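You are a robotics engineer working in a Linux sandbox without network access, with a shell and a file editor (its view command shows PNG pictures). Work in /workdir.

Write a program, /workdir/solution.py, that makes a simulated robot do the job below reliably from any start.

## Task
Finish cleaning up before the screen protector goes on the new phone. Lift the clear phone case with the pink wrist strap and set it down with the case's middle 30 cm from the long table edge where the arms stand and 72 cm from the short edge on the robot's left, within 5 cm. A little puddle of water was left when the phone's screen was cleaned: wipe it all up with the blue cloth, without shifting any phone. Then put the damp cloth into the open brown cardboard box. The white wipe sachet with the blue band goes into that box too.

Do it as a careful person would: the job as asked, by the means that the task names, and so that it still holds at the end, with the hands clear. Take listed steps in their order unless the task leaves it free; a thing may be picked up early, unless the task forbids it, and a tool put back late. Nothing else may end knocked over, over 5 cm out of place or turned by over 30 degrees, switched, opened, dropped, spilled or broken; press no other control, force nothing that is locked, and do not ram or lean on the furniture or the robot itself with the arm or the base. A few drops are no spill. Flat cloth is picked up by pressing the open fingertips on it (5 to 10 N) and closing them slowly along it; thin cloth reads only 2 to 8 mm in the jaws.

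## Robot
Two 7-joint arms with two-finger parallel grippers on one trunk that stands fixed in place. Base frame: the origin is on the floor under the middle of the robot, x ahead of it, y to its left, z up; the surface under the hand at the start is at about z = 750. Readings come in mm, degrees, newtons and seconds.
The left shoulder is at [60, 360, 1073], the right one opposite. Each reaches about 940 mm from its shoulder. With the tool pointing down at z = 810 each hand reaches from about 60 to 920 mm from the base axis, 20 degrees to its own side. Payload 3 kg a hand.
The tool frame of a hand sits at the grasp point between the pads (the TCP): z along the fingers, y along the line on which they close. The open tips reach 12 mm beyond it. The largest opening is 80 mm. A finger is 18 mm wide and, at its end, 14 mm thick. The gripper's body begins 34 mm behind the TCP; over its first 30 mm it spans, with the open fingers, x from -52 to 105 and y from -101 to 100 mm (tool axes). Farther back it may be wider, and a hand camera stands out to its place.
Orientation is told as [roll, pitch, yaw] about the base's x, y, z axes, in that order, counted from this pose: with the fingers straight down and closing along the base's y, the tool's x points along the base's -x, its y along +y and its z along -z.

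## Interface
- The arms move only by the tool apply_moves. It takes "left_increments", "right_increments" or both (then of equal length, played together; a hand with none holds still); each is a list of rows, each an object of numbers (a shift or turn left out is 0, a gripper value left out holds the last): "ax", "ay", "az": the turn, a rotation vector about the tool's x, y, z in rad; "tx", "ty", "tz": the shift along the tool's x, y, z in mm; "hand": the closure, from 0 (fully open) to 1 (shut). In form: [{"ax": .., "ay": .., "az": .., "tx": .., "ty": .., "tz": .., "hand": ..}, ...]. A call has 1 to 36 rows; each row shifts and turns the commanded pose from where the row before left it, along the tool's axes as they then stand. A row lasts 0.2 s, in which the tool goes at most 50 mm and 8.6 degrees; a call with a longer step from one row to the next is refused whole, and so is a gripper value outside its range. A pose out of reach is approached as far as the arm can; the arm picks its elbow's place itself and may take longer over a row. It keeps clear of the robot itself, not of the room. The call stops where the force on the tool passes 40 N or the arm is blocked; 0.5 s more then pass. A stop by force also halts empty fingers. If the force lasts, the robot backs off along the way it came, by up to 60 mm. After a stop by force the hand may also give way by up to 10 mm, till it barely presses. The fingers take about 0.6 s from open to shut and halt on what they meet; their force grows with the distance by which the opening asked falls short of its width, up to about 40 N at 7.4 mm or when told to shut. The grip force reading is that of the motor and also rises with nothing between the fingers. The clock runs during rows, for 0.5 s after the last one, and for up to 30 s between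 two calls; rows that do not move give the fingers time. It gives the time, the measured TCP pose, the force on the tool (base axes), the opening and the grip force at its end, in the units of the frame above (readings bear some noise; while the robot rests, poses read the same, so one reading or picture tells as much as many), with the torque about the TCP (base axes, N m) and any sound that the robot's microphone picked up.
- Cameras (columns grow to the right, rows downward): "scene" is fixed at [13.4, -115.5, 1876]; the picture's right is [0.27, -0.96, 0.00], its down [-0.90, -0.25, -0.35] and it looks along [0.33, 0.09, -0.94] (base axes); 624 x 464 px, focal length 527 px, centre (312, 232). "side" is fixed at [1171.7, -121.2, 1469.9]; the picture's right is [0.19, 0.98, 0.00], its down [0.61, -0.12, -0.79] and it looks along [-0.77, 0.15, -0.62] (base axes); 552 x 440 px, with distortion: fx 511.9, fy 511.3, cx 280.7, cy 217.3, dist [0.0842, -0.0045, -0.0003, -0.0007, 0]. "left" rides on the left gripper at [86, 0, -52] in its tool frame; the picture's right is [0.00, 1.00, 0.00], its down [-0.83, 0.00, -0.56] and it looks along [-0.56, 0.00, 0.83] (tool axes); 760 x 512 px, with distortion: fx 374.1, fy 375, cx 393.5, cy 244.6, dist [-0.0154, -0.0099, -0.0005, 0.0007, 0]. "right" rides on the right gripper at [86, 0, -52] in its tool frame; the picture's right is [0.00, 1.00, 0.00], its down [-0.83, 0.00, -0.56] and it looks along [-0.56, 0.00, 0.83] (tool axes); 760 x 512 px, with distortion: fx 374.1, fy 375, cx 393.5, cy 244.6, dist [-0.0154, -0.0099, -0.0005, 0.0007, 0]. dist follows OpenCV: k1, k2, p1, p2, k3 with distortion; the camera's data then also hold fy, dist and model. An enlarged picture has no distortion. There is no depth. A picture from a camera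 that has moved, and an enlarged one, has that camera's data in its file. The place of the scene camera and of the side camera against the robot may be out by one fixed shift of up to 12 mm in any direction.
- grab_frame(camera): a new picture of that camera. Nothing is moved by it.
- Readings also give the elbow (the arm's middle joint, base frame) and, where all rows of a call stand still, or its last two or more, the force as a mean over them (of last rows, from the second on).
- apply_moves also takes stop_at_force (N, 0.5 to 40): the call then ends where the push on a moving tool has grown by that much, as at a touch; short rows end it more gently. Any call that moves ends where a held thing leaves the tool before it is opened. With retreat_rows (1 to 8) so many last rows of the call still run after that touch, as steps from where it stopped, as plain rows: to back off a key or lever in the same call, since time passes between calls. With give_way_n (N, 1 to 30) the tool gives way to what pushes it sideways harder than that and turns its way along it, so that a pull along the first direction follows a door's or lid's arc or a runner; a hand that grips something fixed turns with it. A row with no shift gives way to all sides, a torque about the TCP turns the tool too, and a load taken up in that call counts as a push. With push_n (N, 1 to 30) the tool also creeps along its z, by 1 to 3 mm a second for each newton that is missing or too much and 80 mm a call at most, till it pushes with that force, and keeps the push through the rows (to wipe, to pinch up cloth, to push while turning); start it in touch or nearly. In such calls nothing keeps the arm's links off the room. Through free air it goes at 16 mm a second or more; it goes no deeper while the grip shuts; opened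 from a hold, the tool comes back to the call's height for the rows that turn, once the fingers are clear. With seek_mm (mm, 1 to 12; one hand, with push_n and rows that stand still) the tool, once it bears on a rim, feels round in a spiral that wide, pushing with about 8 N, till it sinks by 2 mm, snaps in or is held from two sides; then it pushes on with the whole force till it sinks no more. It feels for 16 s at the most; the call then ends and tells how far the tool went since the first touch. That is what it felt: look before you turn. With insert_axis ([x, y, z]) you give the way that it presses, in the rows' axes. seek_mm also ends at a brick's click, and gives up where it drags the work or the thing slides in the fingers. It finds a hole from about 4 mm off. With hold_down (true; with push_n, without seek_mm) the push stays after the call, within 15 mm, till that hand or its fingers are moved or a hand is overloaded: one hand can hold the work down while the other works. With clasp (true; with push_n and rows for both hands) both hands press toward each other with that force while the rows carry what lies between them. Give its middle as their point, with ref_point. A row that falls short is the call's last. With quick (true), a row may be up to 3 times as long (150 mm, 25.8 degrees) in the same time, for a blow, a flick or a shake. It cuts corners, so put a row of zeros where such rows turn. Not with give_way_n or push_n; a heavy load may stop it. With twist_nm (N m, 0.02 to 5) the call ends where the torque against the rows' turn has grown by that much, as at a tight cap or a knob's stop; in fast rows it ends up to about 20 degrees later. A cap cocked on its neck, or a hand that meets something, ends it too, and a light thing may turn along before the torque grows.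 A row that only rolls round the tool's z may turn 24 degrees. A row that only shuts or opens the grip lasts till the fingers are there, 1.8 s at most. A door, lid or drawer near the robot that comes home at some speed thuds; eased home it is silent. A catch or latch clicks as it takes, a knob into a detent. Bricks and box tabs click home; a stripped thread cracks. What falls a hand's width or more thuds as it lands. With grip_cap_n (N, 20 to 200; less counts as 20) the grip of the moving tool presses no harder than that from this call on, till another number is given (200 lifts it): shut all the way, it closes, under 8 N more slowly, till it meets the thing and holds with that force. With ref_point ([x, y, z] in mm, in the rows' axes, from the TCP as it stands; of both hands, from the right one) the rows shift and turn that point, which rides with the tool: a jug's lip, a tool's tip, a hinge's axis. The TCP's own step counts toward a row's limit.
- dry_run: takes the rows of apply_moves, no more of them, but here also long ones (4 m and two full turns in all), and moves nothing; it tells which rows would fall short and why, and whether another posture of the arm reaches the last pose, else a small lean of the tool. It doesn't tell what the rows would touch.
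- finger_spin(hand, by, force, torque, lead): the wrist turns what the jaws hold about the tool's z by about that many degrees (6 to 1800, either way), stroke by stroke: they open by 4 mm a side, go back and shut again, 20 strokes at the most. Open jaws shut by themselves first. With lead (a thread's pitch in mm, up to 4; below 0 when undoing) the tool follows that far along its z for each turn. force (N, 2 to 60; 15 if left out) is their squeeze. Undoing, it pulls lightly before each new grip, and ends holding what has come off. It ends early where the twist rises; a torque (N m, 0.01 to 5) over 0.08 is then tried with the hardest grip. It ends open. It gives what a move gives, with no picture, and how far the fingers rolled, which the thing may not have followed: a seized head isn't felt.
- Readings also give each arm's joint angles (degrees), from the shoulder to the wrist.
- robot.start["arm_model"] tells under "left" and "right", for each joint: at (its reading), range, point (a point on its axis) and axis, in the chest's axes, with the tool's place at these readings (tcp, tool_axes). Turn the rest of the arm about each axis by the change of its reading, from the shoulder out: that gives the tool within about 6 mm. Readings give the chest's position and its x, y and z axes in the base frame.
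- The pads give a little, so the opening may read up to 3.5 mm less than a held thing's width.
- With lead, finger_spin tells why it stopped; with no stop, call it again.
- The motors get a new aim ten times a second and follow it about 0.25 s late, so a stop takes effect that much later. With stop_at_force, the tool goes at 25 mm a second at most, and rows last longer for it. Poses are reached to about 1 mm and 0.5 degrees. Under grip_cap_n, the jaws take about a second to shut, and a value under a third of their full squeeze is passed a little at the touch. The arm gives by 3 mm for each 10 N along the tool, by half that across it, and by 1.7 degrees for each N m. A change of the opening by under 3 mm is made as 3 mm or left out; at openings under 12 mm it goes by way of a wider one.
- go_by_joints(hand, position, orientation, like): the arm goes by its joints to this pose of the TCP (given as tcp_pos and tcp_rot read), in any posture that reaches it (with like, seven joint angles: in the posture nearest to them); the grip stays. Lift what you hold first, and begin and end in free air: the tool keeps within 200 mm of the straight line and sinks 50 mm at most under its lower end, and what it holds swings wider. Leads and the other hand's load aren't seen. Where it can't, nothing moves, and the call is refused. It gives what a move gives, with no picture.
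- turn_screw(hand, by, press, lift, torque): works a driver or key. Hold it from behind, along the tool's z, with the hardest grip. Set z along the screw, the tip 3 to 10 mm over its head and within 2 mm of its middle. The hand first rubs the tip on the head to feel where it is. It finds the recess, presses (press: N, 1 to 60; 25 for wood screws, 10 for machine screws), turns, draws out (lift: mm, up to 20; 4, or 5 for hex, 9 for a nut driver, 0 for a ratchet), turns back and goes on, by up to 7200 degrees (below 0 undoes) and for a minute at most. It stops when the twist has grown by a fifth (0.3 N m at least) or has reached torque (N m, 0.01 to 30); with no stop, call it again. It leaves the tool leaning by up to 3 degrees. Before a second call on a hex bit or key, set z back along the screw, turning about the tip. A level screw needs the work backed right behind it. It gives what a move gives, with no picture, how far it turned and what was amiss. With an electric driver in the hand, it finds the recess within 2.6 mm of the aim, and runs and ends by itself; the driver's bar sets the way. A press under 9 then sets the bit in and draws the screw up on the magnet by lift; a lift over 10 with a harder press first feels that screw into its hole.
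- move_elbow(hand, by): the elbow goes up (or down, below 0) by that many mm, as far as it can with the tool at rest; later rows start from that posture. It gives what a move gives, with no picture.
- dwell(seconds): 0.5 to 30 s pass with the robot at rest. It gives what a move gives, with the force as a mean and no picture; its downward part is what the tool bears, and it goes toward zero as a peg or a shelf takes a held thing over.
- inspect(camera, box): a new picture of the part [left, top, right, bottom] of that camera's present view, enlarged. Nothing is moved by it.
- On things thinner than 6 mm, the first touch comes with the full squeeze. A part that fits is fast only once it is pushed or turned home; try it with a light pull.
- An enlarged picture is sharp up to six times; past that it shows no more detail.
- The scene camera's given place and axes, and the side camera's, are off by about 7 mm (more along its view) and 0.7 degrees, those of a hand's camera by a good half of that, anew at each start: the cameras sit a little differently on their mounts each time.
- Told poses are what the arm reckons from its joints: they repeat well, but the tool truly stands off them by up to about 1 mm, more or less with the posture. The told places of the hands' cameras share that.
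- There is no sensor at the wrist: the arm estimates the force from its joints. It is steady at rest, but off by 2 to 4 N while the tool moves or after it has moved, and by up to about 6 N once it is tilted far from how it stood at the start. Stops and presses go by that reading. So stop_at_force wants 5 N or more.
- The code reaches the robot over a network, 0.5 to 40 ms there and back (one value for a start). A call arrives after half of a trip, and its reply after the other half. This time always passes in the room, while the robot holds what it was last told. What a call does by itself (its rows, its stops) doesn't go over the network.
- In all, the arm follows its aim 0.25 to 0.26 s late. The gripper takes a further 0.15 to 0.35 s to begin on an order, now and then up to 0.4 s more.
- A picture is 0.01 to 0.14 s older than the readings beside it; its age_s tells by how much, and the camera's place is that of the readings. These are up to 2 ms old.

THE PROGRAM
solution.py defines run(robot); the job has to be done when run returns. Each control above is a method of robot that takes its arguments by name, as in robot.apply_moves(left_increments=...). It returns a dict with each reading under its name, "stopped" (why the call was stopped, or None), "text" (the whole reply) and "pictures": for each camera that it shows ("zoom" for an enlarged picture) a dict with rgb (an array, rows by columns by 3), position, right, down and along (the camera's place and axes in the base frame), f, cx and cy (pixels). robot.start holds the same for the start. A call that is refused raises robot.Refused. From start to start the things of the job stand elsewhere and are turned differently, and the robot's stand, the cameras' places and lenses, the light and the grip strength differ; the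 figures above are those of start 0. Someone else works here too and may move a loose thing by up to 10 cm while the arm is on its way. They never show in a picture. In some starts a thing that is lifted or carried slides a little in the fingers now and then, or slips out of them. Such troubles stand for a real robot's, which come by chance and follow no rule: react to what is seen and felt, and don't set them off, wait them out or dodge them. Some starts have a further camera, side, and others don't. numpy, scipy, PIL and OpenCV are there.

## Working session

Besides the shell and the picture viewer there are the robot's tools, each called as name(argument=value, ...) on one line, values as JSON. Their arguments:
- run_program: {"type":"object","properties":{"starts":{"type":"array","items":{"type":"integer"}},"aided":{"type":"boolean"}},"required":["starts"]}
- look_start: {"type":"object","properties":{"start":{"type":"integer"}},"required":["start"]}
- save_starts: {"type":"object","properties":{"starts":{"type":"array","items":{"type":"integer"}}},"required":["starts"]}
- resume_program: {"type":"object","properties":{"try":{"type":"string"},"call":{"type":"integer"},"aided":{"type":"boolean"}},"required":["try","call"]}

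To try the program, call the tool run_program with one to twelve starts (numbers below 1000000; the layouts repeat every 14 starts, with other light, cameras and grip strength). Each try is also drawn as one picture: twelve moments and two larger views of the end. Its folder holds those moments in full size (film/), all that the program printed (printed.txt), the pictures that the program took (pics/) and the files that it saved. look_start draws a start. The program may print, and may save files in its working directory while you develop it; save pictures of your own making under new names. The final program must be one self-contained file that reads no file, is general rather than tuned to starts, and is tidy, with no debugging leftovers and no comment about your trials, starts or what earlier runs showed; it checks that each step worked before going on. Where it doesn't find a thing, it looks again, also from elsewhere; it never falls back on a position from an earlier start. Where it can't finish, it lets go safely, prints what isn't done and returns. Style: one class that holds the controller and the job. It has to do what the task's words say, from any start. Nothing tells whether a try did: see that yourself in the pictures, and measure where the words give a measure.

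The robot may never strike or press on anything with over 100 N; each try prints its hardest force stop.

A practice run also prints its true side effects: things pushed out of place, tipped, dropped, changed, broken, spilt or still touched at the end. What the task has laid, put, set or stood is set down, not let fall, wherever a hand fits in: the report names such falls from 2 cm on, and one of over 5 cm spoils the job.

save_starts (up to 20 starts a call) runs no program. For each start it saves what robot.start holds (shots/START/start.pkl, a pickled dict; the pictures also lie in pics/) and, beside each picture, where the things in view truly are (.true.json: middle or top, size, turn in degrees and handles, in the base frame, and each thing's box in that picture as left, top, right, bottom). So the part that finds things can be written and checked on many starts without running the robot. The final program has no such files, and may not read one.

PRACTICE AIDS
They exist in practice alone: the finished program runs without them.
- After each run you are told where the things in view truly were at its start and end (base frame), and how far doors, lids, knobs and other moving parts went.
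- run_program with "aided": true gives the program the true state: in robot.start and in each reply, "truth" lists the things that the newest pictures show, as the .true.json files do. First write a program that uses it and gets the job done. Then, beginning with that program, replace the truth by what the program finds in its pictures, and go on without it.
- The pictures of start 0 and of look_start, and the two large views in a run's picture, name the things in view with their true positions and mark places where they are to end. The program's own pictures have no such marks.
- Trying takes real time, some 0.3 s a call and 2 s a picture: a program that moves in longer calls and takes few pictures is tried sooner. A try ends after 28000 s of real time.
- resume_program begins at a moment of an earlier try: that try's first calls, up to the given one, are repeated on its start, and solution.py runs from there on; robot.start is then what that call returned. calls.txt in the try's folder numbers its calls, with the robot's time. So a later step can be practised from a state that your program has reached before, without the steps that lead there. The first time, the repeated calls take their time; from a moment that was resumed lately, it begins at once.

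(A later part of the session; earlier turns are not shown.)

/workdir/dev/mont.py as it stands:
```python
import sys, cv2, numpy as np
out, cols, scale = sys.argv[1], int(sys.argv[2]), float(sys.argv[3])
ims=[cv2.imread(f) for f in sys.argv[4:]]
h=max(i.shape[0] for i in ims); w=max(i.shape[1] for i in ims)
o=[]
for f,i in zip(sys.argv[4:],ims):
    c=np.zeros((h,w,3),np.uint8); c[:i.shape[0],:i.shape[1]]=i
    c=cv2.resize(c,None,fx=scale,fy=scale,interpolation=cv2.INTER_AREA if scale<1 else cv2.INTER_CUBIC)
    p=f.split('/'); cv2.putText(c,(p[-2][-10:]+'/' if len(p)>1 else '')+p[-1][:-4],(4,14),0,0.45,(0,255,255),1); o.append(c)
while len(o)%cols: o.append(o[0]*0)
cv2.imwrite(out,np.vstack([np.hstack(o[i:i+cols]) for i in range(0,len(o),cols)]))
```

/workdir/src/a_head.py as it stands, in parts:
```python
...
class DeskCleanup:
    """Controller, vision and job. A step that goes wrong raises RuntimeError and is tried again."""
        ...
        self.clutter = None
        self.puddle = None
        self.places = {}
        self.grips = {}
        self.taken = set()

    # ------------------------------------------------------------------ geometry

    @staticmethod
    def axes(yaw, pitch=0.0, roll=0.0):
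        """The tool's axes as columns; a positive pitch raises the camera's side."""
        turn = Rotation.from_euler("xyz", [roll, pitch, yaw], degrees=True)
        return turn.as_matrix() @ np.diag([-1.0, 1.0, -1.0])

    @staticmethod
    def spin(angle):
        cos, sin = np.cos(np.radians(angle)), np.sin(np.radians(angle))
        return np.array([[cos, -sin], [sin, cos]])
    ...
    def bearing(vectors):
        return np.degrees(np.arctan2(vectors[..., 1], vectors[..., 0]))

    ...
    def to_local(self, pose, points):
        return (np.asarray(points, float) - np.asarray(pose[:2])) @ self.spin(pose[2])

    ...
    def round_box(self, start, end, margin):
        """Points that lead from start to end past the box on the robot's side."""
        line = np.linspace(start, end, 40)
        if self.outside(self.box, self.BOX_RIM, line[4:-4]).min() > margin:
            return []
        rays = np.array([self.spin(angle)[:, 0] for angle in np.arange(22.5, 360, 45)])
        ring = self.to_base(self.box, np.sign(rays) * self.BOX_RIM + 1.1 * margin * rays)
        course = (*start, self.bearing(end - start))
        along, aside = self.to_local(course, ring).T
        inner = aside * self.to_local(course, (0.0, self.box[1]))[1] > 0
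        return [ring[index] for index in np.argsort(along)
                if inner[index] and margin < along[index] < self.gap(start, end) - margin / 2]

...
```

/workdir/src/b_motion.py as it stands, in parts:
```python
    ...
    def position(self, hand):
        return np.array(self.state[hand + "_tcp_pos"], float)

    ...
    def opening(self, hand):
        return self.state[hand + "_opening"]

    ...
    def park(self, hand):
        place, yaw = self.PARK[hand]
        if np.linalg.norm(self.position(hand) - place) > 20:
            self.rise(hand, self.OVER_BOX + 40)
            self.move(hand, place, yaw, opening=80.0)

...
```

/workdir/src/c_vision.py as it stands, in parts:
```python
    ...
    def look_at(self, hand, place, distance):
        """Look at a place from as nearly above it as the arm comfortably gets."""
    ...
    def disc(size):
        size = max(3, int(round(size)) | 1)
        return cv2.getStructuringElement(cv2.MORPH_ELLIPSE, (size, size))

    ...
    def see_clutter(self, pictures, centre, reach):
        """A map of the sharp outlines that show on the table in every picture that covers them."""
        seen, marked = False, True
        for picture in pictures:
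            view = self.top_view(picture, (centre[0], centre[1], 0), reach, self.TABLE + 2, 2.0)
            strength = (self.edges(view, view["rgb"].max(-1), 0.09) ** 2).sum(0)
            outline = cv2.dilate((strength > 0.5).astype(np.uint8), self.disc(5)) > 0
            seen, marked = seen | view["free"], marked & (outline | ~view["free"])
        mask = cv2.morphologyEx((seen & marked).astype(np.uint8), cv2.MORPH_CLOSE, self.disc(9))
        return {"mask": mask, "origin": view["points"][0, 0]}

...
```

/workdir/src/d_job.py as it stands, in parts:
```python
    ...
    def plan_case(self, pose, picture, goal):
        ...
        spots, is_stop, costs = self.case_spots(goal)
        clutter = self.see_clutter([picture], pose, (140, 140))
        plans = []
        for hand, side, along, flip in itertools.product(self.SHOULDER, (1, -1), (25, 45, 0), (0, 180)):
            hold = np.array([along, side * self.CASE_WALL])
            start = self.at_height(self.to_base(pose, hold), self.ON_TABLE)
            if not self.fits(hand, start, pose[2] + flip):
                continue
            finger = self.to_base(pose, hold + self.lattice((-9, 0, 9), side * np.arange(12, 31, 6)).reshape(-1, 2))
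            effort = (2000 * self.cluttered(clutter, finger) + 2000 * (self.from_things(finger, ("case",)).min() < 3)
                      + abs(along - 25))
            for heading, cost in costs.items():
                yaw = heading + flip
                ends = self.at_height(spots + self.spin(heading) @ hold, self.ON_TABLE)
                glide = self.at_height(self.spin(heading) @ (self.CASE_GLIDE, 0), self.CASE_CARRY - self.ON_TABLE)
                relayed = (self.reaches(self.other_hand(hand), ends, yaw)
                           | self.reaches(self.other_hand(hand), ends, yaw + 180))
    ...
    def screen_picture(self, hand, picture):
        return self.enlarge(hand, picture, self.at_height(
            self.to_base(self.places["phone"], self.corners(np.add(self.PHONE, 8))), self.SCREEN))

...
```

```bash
        low, high = np.maximum(water.min(0) - (14, 2), -limit), np.minimum(water.max(0) + (14, 2), limit)
        lanes = np.linspace(low[1], high[1], int(max(high[1] - low[1], 0) / spacing) + 2)
        way = self.to_base(phone, [(low + high) / 2] + [((low, high)[(count + end) % 2][0], lane)
                                                        for count, lane in enumerate(lanes) for end in (0, 1)])
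        level = self.at_height(way, self.SCREEN + self.TIP)
        for turns in ((0, 180), (90, 270), range(0, 360, 15)):
            yaw = self.easiest_yaw(hand, level, [phone[2] + turn for turn in turns], 8.0)
            if yaw is not None:
                break
        else:
            raise RuntimeError("the box leaves no room to wipe")
        self.travel(hand, level[0] + (0, 0, 70), yaw)
        self.move(hand, level[0] + (0, 0, 12), yaw, step=12.0)
        self.touch_down(hand, level[0][2] - 4)
        rows = self.shift_rows(hand, (0, 0, 0.5), 1)
        for leg in np.diff(level, axis=0):
            rows += self.shift_rows(hand, leg, 7.0)
        if self.play(hand, rows):
            raise RuntimeError("the wiping was stopped")
        self.rise(hand, self.TABLE + 110, 15.0)

    def wipe_phone(self):
        if self.puddle is None:
            phone, picture = self.find("phone")
            puddle = self.see_water(self.screen_picture(self.nearest_hand(phone), picture), phone, 8.0)
            if not len(puddle):
                del self.places["phone"]
                raise RuntimeError("the puddle was not found")
            self.puddle = puddle
        hand = self.pick_cloth()
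        self.check_screen(hand)
        self.sweep(hand, self.puddle, 14.0)
        drops = self.check_screen(hand)
        for spacing in (10.0, 7.0):
            if not len(drops):
                return
            self.sweep(hand, drops, spacing)
            drops = self.check_screen(hand)
        if len(drops) * 0.25 > 40:
            raise RuntimeError("water is left on the phone")

    # ------------------------------------------------------------------ the sachet

    def sachet_grips(self, hand, places, heading, clutter, margin):
        """What each of the four grips across the sachet costs at each of these places."""
        level = self.at_height(places, self.ON_TABLE)
        costs = []
        for turn in (0, 90, 180, 270):
            yaw = heading + turn
            spread = np.outer((-1, 1), self.SACHET[turn % 180 == 0] + np.array([9, 15, 22])).ravel()
            tips = places[:, None] + self.lattice((-9, 9), spread).reshape(-1, 2) @ self.spin(yaw).T
            room = np.minimum(self.hand_clearance(level, yaw), self.hand_clearance(level, yaw, self.SEAT_ANGLE))
            usable = (self.reaches(hand, level, yaw) & self.reaches(hand, level, yaw, self.SEAT_ANGLE)
                      & (room > margin) & (self.on_table(tips).min(-1) > 0)
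                      & (self.from_things(tips, but=("sachet",)).min(-1) > 3))
            cost = (300 * self.cluttered(clutter, tips) + 0.2 * np.abs(self.wrist_turn(hand, level, yaw)[0])
                    + np.maximum(40 - room, 0))
            costs.append(np.where(usable, cost, np.inf))
        return np.array(costs)

    def plan_drag(self, hand, pose, clutter):
        """The shortest slide to a place with room for a grip, and how the shut fingertips bear for it."""
        shifts = self.lattice(*[np.arange(-150, 151, 10.0)] * 2).reshape(-1, 2)
        way = pose[:2] + shifts[:, None] * np.linspace(0, 1, 8)[:, None]
        room = np.min([self.from_box(self.at_height(way, self.TABLE)), self.on_table(way),
                       self.from_things(way, but=("sachet",))], axis=0)
        costs = (self.sachet_grips(hand, way[:, -1], pose[2], clutter, self.BOX_MARGIN + 14).min(0)
                 + np.linalg.norm(shifts, axis=-1) + 5 * np.maximum(50 - room, 0).mean(-1))
        costs[(room.min(-1) < np.minimum(room[:, 0] - 2, 38)) | (np.linalg.norm(shifts, axis=-1) < 15)] = np.inf
        shift = self.at_height(shifts[costs.argmin()], 0)
        stances = []
        for yaw, pitch, lead in itertools.product(range(-180, 180, 10), (0, -8, -16, -22), (0, 9)):
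            contact = self.at_height(pose[:2], self.TABLE + 3) + lead * shift / np.linalg.norm(shift)
            position = contact - self.axes(yaw, pitch) @ (9 * (pitch < 0), 0, self.TIP)
            ends = position + np.outer((0, 0.5, 1), shift)
            clearance = self.hand_clearance(ends, yaw, pitch).min()
            if clearance > -8 and self.reaches(hand, ends, yaw, pitch).all():
                merit = (min(clearance, self.BOX_MARGIN) + 0.2 * pitch - 0.5 * lead
                         - 0.02 * abs(self.wrist_turn(hand, position, yaw)[0]))
                stances.append((merit, position, yaw, pitch))
        if not np.isfinite(costs.min()) or not stances:
            raise RuntimeError("there is no room to take the sachet")
        return (shift, *max(stances, key=lambda stance: stance[0])[1:])

    def drag_sachet(self, hand, pose, clutter):
        """Slide the sachet out into the open under the shut fingertips."""
        shift, position, yaw, pitch = self.plan_drag(hand, pose, clutter)
        self.travel(hand, (*position[:2], self.OVER_BOX), yaw, pitch, 30.0)
        self.hover(hand, "sachet", position + (0, 0, 25), yaw, 30.0, 10, pitch)
        self.move(hand, position + (0, 0, 7), yaw, pitch, step=6.0, opening=0.0)
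        self.touch_down(hand, position[2] - 5, 0.5)
        self.play(hand, self.shift_rows(hand, (0, 0, -4.5), 1.0) + self.shift_rows(hand, shift * 1.08, 5.0))
        self.play(hand, self.shift_rows(hand, (0, 0, 30), 10.0))
        self.places["sachet"] = pose + shift

    def pinch_sachet(self, hand, pose, turn):
        """Take the sachet by two edges and roll the pads onto them, which seats it deeper in the jaws."""
        width = 2 * self.SACHET[turn % 180 == 0]
        seen = self.hover(hand, "sachet", (*pose[:2], self.ON_TABLE + 26), pose[2] + turn, width + 14, 8)
        if seen is None:
            raise RuntimeError("the sachet is no longer under the hand")
        yaw = pose[2] + turn + self.wrap(seen[2] - pose[2], 90)
        raised = 11.0 * (self.from_things(pose[:2], but=("sachet",)) < 0)
        self.move(hand, (*(seen[:2] + pose[:2]) / 2, self.ON_TABLE + 7 + raised), yaw, step=7.0)
        self.touch_down(hand, self.ON_TABLE - 4, 0.5)
        self.play(hand, [{"hand": 1.0}, {}, {}], grip_cap_n=20)
        self.take(hand, "sachet", width - 5, width + 4, 20.0)
        roll = [{"ay": np.radians(self.SEAT_ANGLE / 8), "tz": -0.2}] * 8
        if self.play(hand, roll, ref_point=[-9, 0, self.TIP]):
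            raise RuntimeError("the sachet could not be seated")
        self.rise(hand, self.position(hand)[2] + 15, 5.0)
        self.move(hand, (*pose[:2], self.TABLE + 110), yaw, step=20.0)

    def pick_sachet(self):
        for _ in range(3):
            pose, picture = self.find("sachet")
            clutter = self.see_clutter([picture], pose, (200, 200))
            hands = (self.nearest_hand(pose), self.other_hand(self.nearest_hand(pose)))
            for hand in hands:
                costs = self.sachet_grips(hand, pose[None, :2], pose[2], clutter, self.BOX_MARGIN)[:, 0]
                if np.isfinite(costs.min()):
                    self.pinch_sachet(hand, pose, 90 * int(costs.argmin()))
                    return hand
            self.drag_sachet(hands[0], pose, clutter)
        raise RuntimeError("the sachet cannot be brought into the open")

    # ------------------------------------------------------------------ the box

    def shows_in_box(self, name):
        picture = self.measure_box(self.nearest_hand(self.box))
        rgb = cv2.GaussianBlur(picture["rgb"].astype(np.float32), (0, 0), 1.2)
        inside, rim, around = (picture["free"] & self.silhouette(picture, self.at_height(
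            self.to_base(self.box, self.corners(self.BOX_RIM + extra)), self.RIM)) for extra in (-10, 6, 30))
        if name == "cloth":
            blue = self.blueness(rgb) > 0.6
            return blue[inside].mean() > 0.02 and blue[around & ~rim].mean() < 0.01
        white = (rgb.min(-1) > 0.72 * rgb.max(-1)) & (rgb.min(-1) > 1.6 * np.median(rgb.min(-1)[inside]) + 10)
        return white[inside].mean() > 0.004

    def lower_into_box(self, hand):
        """Let go as deep in the box as the fingers reach; the hand itself is wider than the opening."""
        for _ in range(3):
            box = self.box
            low = self.at_height(box[:2], self.RELEASE)
            yaw = self.easiest_yaw(hand, low + (0, 0, 100), (box[2], box[2] + 180))
            if yaw is None:
                raise RuntimeError("the %s hand does not reach the box" % hand)
            self.travel(hand, (*box[:2], self.OVER_BOX + 75), yaw)
            seen = self.see_box([self.grab(hand)], box)
            if seen is None or self.gap(seen, box) < 25:
                break
            self.box = seen
        self.move(hand, (*box[:2], self.RIM + 25), yaw, step=20.0)
        self.play(hand, self.shift_rows(hand, low - self.position(hand), 5.0), stop_at_force=7)
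        if self.position(hand)[2] > self.RIM:
            raise RuntimeError("the fingers met something over the box")
        self.places[self.grips[hand]["name"]] = box.copy()
        self.set_jaws(hand, max(45.0, self.opening(hand) + 18))
        self.robot.dwell(seconds=0.7)
        self.rise(hand, self.OVER_BOX, 15.0)

    def put_away(self, name, pick):
        hand = next((hand for hand, grip in self.grips.items() if grip["name"] == name), None)
        if hand or name not in self.taken or not self.shows_in_box(name):
            self.lower_into_box(hand or pick())
            if not self.shows_in_box(name):
                raise RuntimeError("the %s does not show inside the box" % name)
        self.places.pop(name, None)

    # ------------------------------------------------------------------ the job

    def attempt(self, step):
        """Carry out a step, starting it afresh after each mishap; tell whether it worked."""
        for _ in range(self.ATTEMPTS):
            try:
                self.get_bearings()
                step()
                return True
            except (RuntimeError, self.robot.Refused) as trouble:
                print("Trouble:", trouble)
                self.recover()
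        return False

    def run(self):
        steps = (("moving the case", self.move_case),
                 ("wiping the phone", self.wipe_phone),
                 ("putting the cloth into the box", lambda: self.put_away("cloth", self.pick_cloth)),
                 ("putting the sachet into the box", lambda: self.put_away("sachet", self.pick_sachet)))
        undone = [title for title, step in steps if not self.attempt(step)]
        self.attempt(lambda: [self.park(hand) for hand in self.SHOULDER])
        print("Not done: " + ", ".join(undone) if undone else "All done.")


def run(robot):
    DeskCleanup(robot).run()
E
cat > dev/t7.py <<'E'
from off import *
c=make()
for s in map(int,sys.argv[1:]):
    c=make(); d,T=data(s); t0=time.time(); t=dict(T['sachet']); t.update(T['R2'])
    P=[fm(c,load(f'{d}/{n}.pkl')) for n in ('L1','L2','R1','R2')]
    ph=t['new phone']['centre']; ex,ey=ph[0]-200,ph[1]+300
    c.table=c.see_table(P); c.box=c.see_box(P); goal=c.to_base(c.table,c.GOAL_FROM_EDGES)
    c.clutter=c.see_clutter(P,c.to_base(c.table,(300,-500)),(320,520))
    for n,k,off in (('case','clear phone case',90),('phone','new phone',90),('cloth','microfibre cloth',0),('sachet','wet wipe sachet',90)):
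        c.places[n]=np.array([*t[k]['centre'][:2],t[k].get('yaw',0)+off])
    pic=fm(c,load(d+'/case.pkl')); pose=c.see_case(pic,c.places['case'])[1]; t0=time.time()
    hand,hold,flip,target=c.plan_case(pose,pic,goal)
    out=f'{s} goalerr {np.round(goal-[ex+300,ey-720])} {hand} {hold} {flip} off {np.round(target-[*goal,0])} %.1fs'%(time.time()-t0)
    im=np.dstack([c.clutter['mask']*120]*3).astype(np.uint8).copy()
    def poly(pts,col,closed=True): cv2.polylines(im,[np.round((np.array(pts)-c.clutter['origin'])/2)[:,::-1].astype(np.int32)],closed,col,1)
    def drawcase(p,col): poly(c.to_base(p,c.corners(c.CASE)),col); poly(c.to_base(p,[(86,0),(200,0)]),col)
    poly(c.to_base(c.box,c.corners(c.BOX_FLAPS)),(0,120,255)); drawcase(pose,(255,0,255)); drawcase(target,(0,255,0)); poly(c.to_base(c.places['sachet'],c.corners(c.SACHET)),(255,255,0))
    ring=np.array([86.,0]); above=np.array([*c.to_base(target,(60,0)),target[2]]); a,b=c.to_base(pose,ring),c.to_base(above,ring)
    poly([a]+c.round_box(a,b,75.)+[b],(0,255,255),False)
    if c.gap(target,goal)>20:
        c.places['case']=target; blank=dict(pic); blank['rgb']=pic['rgb']*0
        hand,hold,flip,t2=c.plan_case(target,blank,goal); drawcase(t2,(0,0,255)); target=t2
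        out+=f' then {hand} {hold} {flip} off {np.round(t2-[*goal,0])}'
    c.places['case']=target
    pic=fm(c,load(d+'/phone.pkl')); pl=c.plan_cloth('left',c.places['cloth'],fm(c,load(d+'/cloth_h.pkl'))); out+=f'\n    cloth {np.round(pl[1]-c.places["cloth"][:2])} {pl[2]:.0f}'
    del c.places['cloth']
    pic=fm(c,load(d+'/sachet.pkl')); pose=c.see_sachet(pic,c.places['sachet'])[1]; cl=c.see_clutter([pic],pose,(200,200)); h=c.nearest_hand(pose)
    g=[c.sachet_grips(hh,pose[None,:2],pose[2],cl,14)[:,0] for hh in (h,c.other_hand(h))]; out+=f' sachet {h} {np.round(g[0])} {np.round(g[1])}'
    if not np.isfinite(np.min(g)):
        t0=time.time(); sh,pos,yaw,pitch=c.plan_drag(h,pose,cl); out+=f' drag {sh} yaw {yaw} pitch {pitch} clear {c.hand_clearance(pos,yaw,pitch):.0f} %.1fs'%(time.time()-t0)
        poly([pose[:2],pose[:2]+sh[:2]],(255,255,0))
    print(out,flush=True); cv2.putText(im,str(s),(3,15),0,.5,(0,255,255)); cv2.imwrite(f'view/plan{s}.png',im)
E
export OMP_NUM_THREADS=1; (python3 dev/t7.py 14 15 16 17 18 19 20 > /tmp/a.txt 2>&1 & python3 dev/t7.py 21 22 23 24 25 26 27 > /tmp/b.txt 2>&1; wait); cat /tmp/a.txt /tmp/b.txt; python3 dev/mont.py view/m1.png 4 0.8 view/plan{14..27}.png
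```

```text
14 goalerr [-3.  2.] left [45. 41.] 0 off [  -6.    0. -180.] 2.1s
    cloth [0. 0.] 270 sachet right [ 73. 105.  63.  inf] [ 67.  inf  69. 101.]
15 goalerr [ 2. -2.] right [ 45. -41.] 0 off [  0.   0. -40.] 2.0s
    cloth [0. 0.] 270 sachet right [ inf  inf 117. 176.] [112. 181. 124.  inf]
16 goalerr [-3.  4.] right [ 45. -41.] 0 off [  0.   0. -10.] 2.1s
    cloth [0. 0.] 270 sachet right [ inf  inf  inf 179.] [inf inf 62. inf]
17 goalerr [ 6. -3.] left [45. 41.] 0 off [-60.  25. 150.] 1.5s then right [25. 41.] 0 off [  0.   0. 160.]
    cloth [0. 0.] 270 sachet right [ inf 113. 107. 125.] [111. 130. 125. 107.]
18 goalerr [6. 2.] left [45. 41.] 0 off [ -6.   6. 140.] 1.6s
    cloth [0. 0.] 270 sachet right [inf inf 72. inf] [73. inf inf inf]
19 goalerr [ 2. -3.] left [45. 41.] 0 off [-12.   0.  30.] 1.2s
    cloth [0. 0.] 270 sachet right [ inf  inf 114.  54.] [115.  53. 121.  inf]
20 goalerr [-3.  3.] left [45. 41.] 0 off [ -12.    6. -170.] 1.4s
    cloth [0. 0.] 270 sachet right [40. 77. 26. inf] [39. inf 27. 59.]
21 goalerr [  3. -10.] left [45. 41.] 0 off [ -6.   0. 130.] 1.7s
    cloth [0. 0.] 270 sachet right [81. inf inf 87.] [inf 89. inf 97.]
22 goalerr [-4.  0.] right [ 45. -41.] 0 off [0. 0. 0.] 2.2s
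    cloth [0. 0.] 270 sachet right [inf inf inf 68.] [130.  78.  inf  93.]
23 goalerr [-1. -2.] right [ 45. -41.] 0 off [  0.   0. -40.] 2.0s
    cloth [0. 0.] 270 sachet right [inf inf inf inf] [inf inf inf inf] drag [-100.    0.    0.] yaw 10 pitch -22 clear 16 0.9s
24 goalerr [-6.  0.] left [45. 41.] 0 off [-60.  26. 160.] 1.8s then right [25. 41.] 0 off [  0.   0. 160.]
    cloth [0. 0.] 270 sachet left [119.  inf 117.  inf] [112.  inf 125.  inf]
25 goalerr [-1.  2.] left [25. 41.] 0 off [-135.   56.    0.] 1.7s then right [ 25. -41.] 0 off [0. 0. 0.]
    cloth [0. 0.] 270 sachet right [inf inf inf inf] [inf inf inf inf] drag [-70.  10.   0.] yaw 20 pitch -16 clear 15 0.8s
26 goalerr [-5. -2.] right [ 45. -41.] 0 off [  0.   0. -10.] 1.8s
    cloth [0. 0.] 270 sachet right [ inf  inf 131.  inf] [ inf  inf 153.  inf]
27 goalerr [ -2. -11.] left [45. 41.] 0 off [  0.   0. 140.] 1.5s
    cloth [0. 0.] 270 sachet right [ inf 174.  81. 162.] [ 79. 164.  inf 172.]
```

View /workdir/view/m1.png

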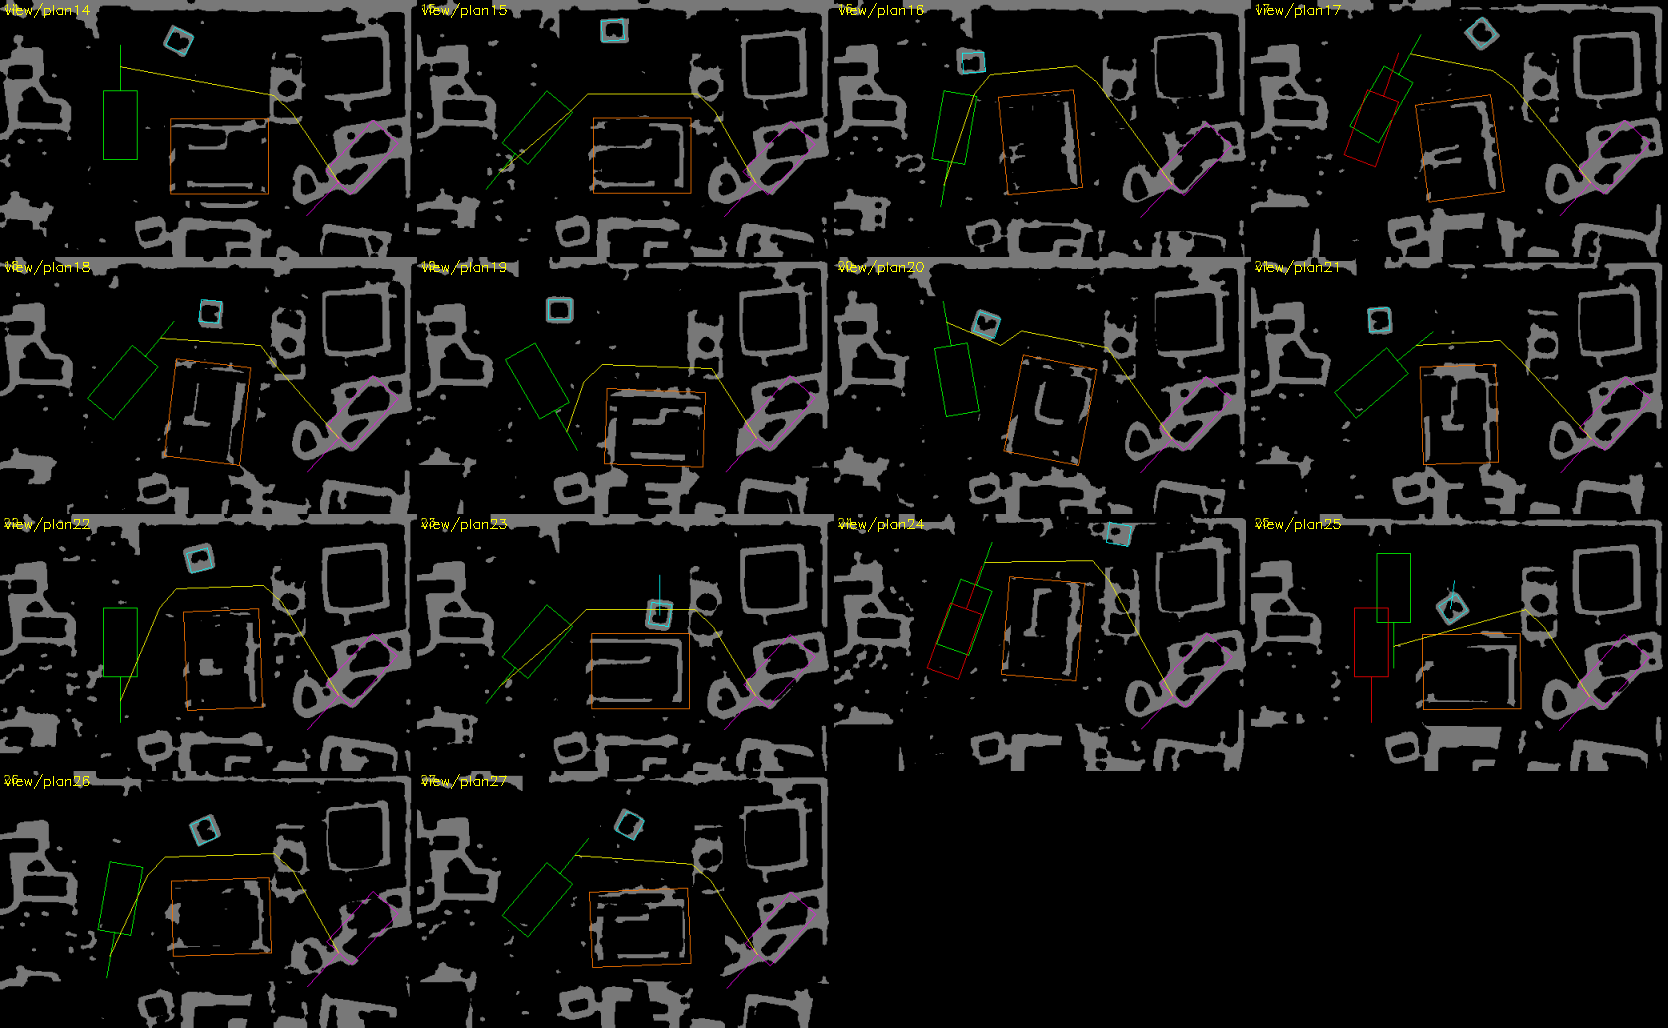

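```bash
cd /workdir && python3 - <<'E'
s=open('src/a_head.py').read()
old=s[s.index('        course = (*start, self.bearing(end - start))'):s.index('    @staticmethod\n    def nearest_hand')]
new='''        course = (*(start + end) / 2, self.bearing(end - start))
        side = np.sign(self.to_local(course, (0.0, self.box[1]))[1])
        points = np.vstack([start, end, ring[side * self.to_local(course, ring)[:, 1] > 5]])
        hull = [points[index] for index in cv2.convexHull(points.astype(np.float32), returnPoints=False).ravel()
                if index > 1]
        return sorted(hull, key=lambda point: -abs(self.bearing(self.to_local(course, point))))

'''
s=s.replace(old,new); open('src/a_head.py','w').write(s)
s=open('src/c_vision.py').read()
s=s.replace("outline = cv2.dilate((strength > 0.5).astype(np.uint8), self.disc(5)) > 0","outline = cv2.dilate((strength > 0.5).astype(np.uint8), self.disc(2 * len(pictures) - 3)) > 0")
s=s.replace("mask = cv2.morphologyEx((seen & marked).astype(np.uint8), cv2.MORPH_CLOSE, self.disc(9))\n        return {\"mask\": mask,","return {\"mask\": seen & marked,")
s=s.replace("self.disc(2 * len(pictures) - 3)","self.disc(1 + len(pictures))")
open('src/c_vision.py','w').write(s)
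s=open('src/d_job.py').read()
s=s.replace("side * np.arange(12, 31, 6))","side * np.arange(15, 31, 3))").replace("np.array([9, 15, 22])","np.array([13, 17, 22])")
open('src/d_job.py','w').write(s)
E
cat > dev/trace.py <<'E'


def _trace():
    import functools, pickle, traceback
    def fmt(v):
        if isinstance(v, dict): return 'pic' if 'rgb' in v else '{}'
        if isinstance(v, np.ndarray): return str(np.round(v, 1).tolist()) if v.size < 7 else 'n=%d' % len(v)
        if isinstance(v, (tuple, list)): return '(' + ','.join(map(fmt, v)) + ')' if len(v) < 7 else 'n=%d' % len(v)
        if isinstance(v, (float, np.floating)): return '%.1f' % v
        return 'fn' if callable(v) else str(v)
    count = [0]
    def wrapm(name, args=True):
        f = getattr(DeskCleanup, name)
        def g(self, *a, **k):
            try:
                r = f(self, *a, **k)
            except RuntimeError:
                if name in ('take', 'touch_down'): print('   !', name, {h: (self.position(h).tolist(), self.opening(h)) for h in self.SHOULDER}, self.state['stopped'])
                raise
            extra = ' open %.1f' % self.opening(a[0]) if name == 'take' else ' err %s' % fmt(self.camera_errors.get(a[0])) if name == 'calibrate' else ''
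            print('%.0f %s%s -> %s%s' % (self.state['clock'], name, fmt(a[:args]) if args else '', fmt(r), extra))
            return r
        setattr(DeskCleanup, name, g)
    for n, k in (('find', 1), ('calibrate', 1), ('plan_case', 0), ('touch_down', 0), ('take', 2), ('check_screen', 0), ('shows_in_box', 1), ('plan_drag', 0), ('survey', 1)): wrapm(n, k)
    water = DeskCleanup.see_water
    def sw(self, picture, phone, least):
        count[0] += 1; pickle.dump((picture, phone), open('water%d.pkl' % count[0], 'wb')); return water(self, picture, phone, least)
    DeskCleanup.see_water = sw
    mb = DeskCleanup.measure_box
    def m(self, hand):
        p = mb(self, hand); count[0] += 1; pickle.dump((p, self.box, self.table), open('box%d.pkl' % count[0], 'wb')); self.lastbox = p; return p
    DeskCleanup.measure_box = m
    rn = DeskCleanup.run
    def run2(self):
        rn(self)
        if 'phone' in self.places:
            try:
                p = self.screen_picture('left', self.look_at('left', self.places['phone'], 290.0)); cv2.imwrite('final_phone.png', p['rgb'][:, :, ::-1]); cv2.imwrite('final_box.png', self.lastbox['rgb'][:, :, ::-1]); self.park('left')
            except Exception: traceback.print_exc()
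        print('table', fmt(self.table), 'clock', self.state['clock'])
    DeskCleanup.run = run2
_trace()
E
cat > build.sh <<'E'
#!/bin/sh
cd /workdir
if [ "$1" = trace ]; then cat src/[a-z]_*.py dev/trace.py > solution.py; else cat src/[a-z]_*.py > solution.py; fi
python3 -m py_compile solution.py && wc -l solution.py
E
chmod +x build.sh; ./build.sh trace
export OMP_NUM_THREADS=1; (python3 dev/t7.py 14 15 16 17 18 19 20 > /tmp/a.txt 2>&1 & python3 dev/t7.py 21 22 23 24 25 26 27 > /tmp/b.txt 2>&1; wait); cat /tmp/a.txt /tmp/b.txt; python3 dev/mont.py view/m1.png 4 0.6 view/plan{14..27}.png
```

```text
1210 solution.py
14 goalerr [-3.  2.] left [ 45. -41.] 0 off [   0.    0. -150.] 2.6s
    cloth [0. 0.] 270 sachet right [23.  5. 13. inf] [17. inf 19.  1.]
15 goalerr [ 2. -2.] right [ 45. -41.] 0 off [  0.   0. -40.] 2.3s
    cloth [0. 0.] 270 sachet right [inf inf 17.  1.] [12.  6. 24. inf]
16 goalerr [-3.  4.] right [ 45. -41.] 0 off [  0.   0. -10.] 1.9s
    cloth [0. 0.] 270 sachet right [inf inf inf 54.] [inf inf 12. inf]
17 goalerr [ 6. -3.] left [25. 41.] 0 off [-120.   10.   10.] 1.7s then right [ 25. -41.] 0 off [ 0.  0. 10.]
    cloth [0. 0.] 270 sachet right [inf 13.  7. 25.] [11. 30. 25.  7.]
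18 goalerr [6. 2.] left [45. 41.] 0 off [ -6.   6. 140.] 1.5s
    cloth [0. 0.] 270 sachet right [inf inf 22. inf] [23. inf inf inf]
19 goalerr [ 2. -3.] left [45. 41.] 0 off [-12.   0.  30.] 1.8s
    cloth [0. 0.] 270 sachet right [inf inf 14.  4.] [15.  3. 21. inf]
20 goalerr [-3.  3.] left [ 0. 41.] 0 off [ 0.  0. 20.] 1.6s
    cloth [0. 0.] 270 sachet right [40. 27. 26. inf] [39. inf 27.  9.]
21 goalerr [  3. -10.] left [ 45. -41.] 0 off [   0.    6. -140.] 2.0s
    cloth [0. 0.] 270 sachet right [ 6. inf inf 12.] [inf 14. inf 22.]
22 goalerr [-4.  0.] right [ 45. -41.] 0 off [0. 0. 0.] 2.1s
    cloth [0. 0.] 270 sachet right [inf inf inf 18.] [55. 28. inf 43.]
23 goalerr [-1. -2.] right [ 45. -41.] 0 off [  0.   0. -40.] 2.1s
    cloth [0. 0.] 270 sachet right [inf inf inf inf] [inf inf inf inf] drag [-100.    0.    0.] yaw 10 pitch -22 clear 16 0.8s
24 goalerr [-6.  0.] left [45. 41.] 0 off [-60.  26. 160.] 1.2s then right [25. 41.] 0 off [  0.   0. 160.]
    cloth [0. 0.] 270 sachet left [19. inf 17. inf] [12. inf 25. inf]
25 goalerr [-1.  2.] left [25. 41.] 0 off [-135.   56.    0.] 1.0s then right [ 25. -41.] 0 off [0. 0. 0.]
    cloth [0. 0.] 270 sachet right [inf inf inf inf] [inf inf inf inf] drag [-70.  10.   0.] yaw 20 pitch -16 clear 15 0.6s
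26 goalerr [-5. -2.] right [ 45. -41.] 0 off [  0.   0. -10.] 1.8s
    cloth [0. 0.] 270 sachet right [inf inf 31. inf] [inf inf 53. inf]
27 goalerr [ -2. -11.] left [45. 41.] 0 off [  0.   0. 140.] 1.7s
    cloth [0. 0.] 270 sachet right [inf 74.  6. 62.] [ 4. 64. inf 72.]
```

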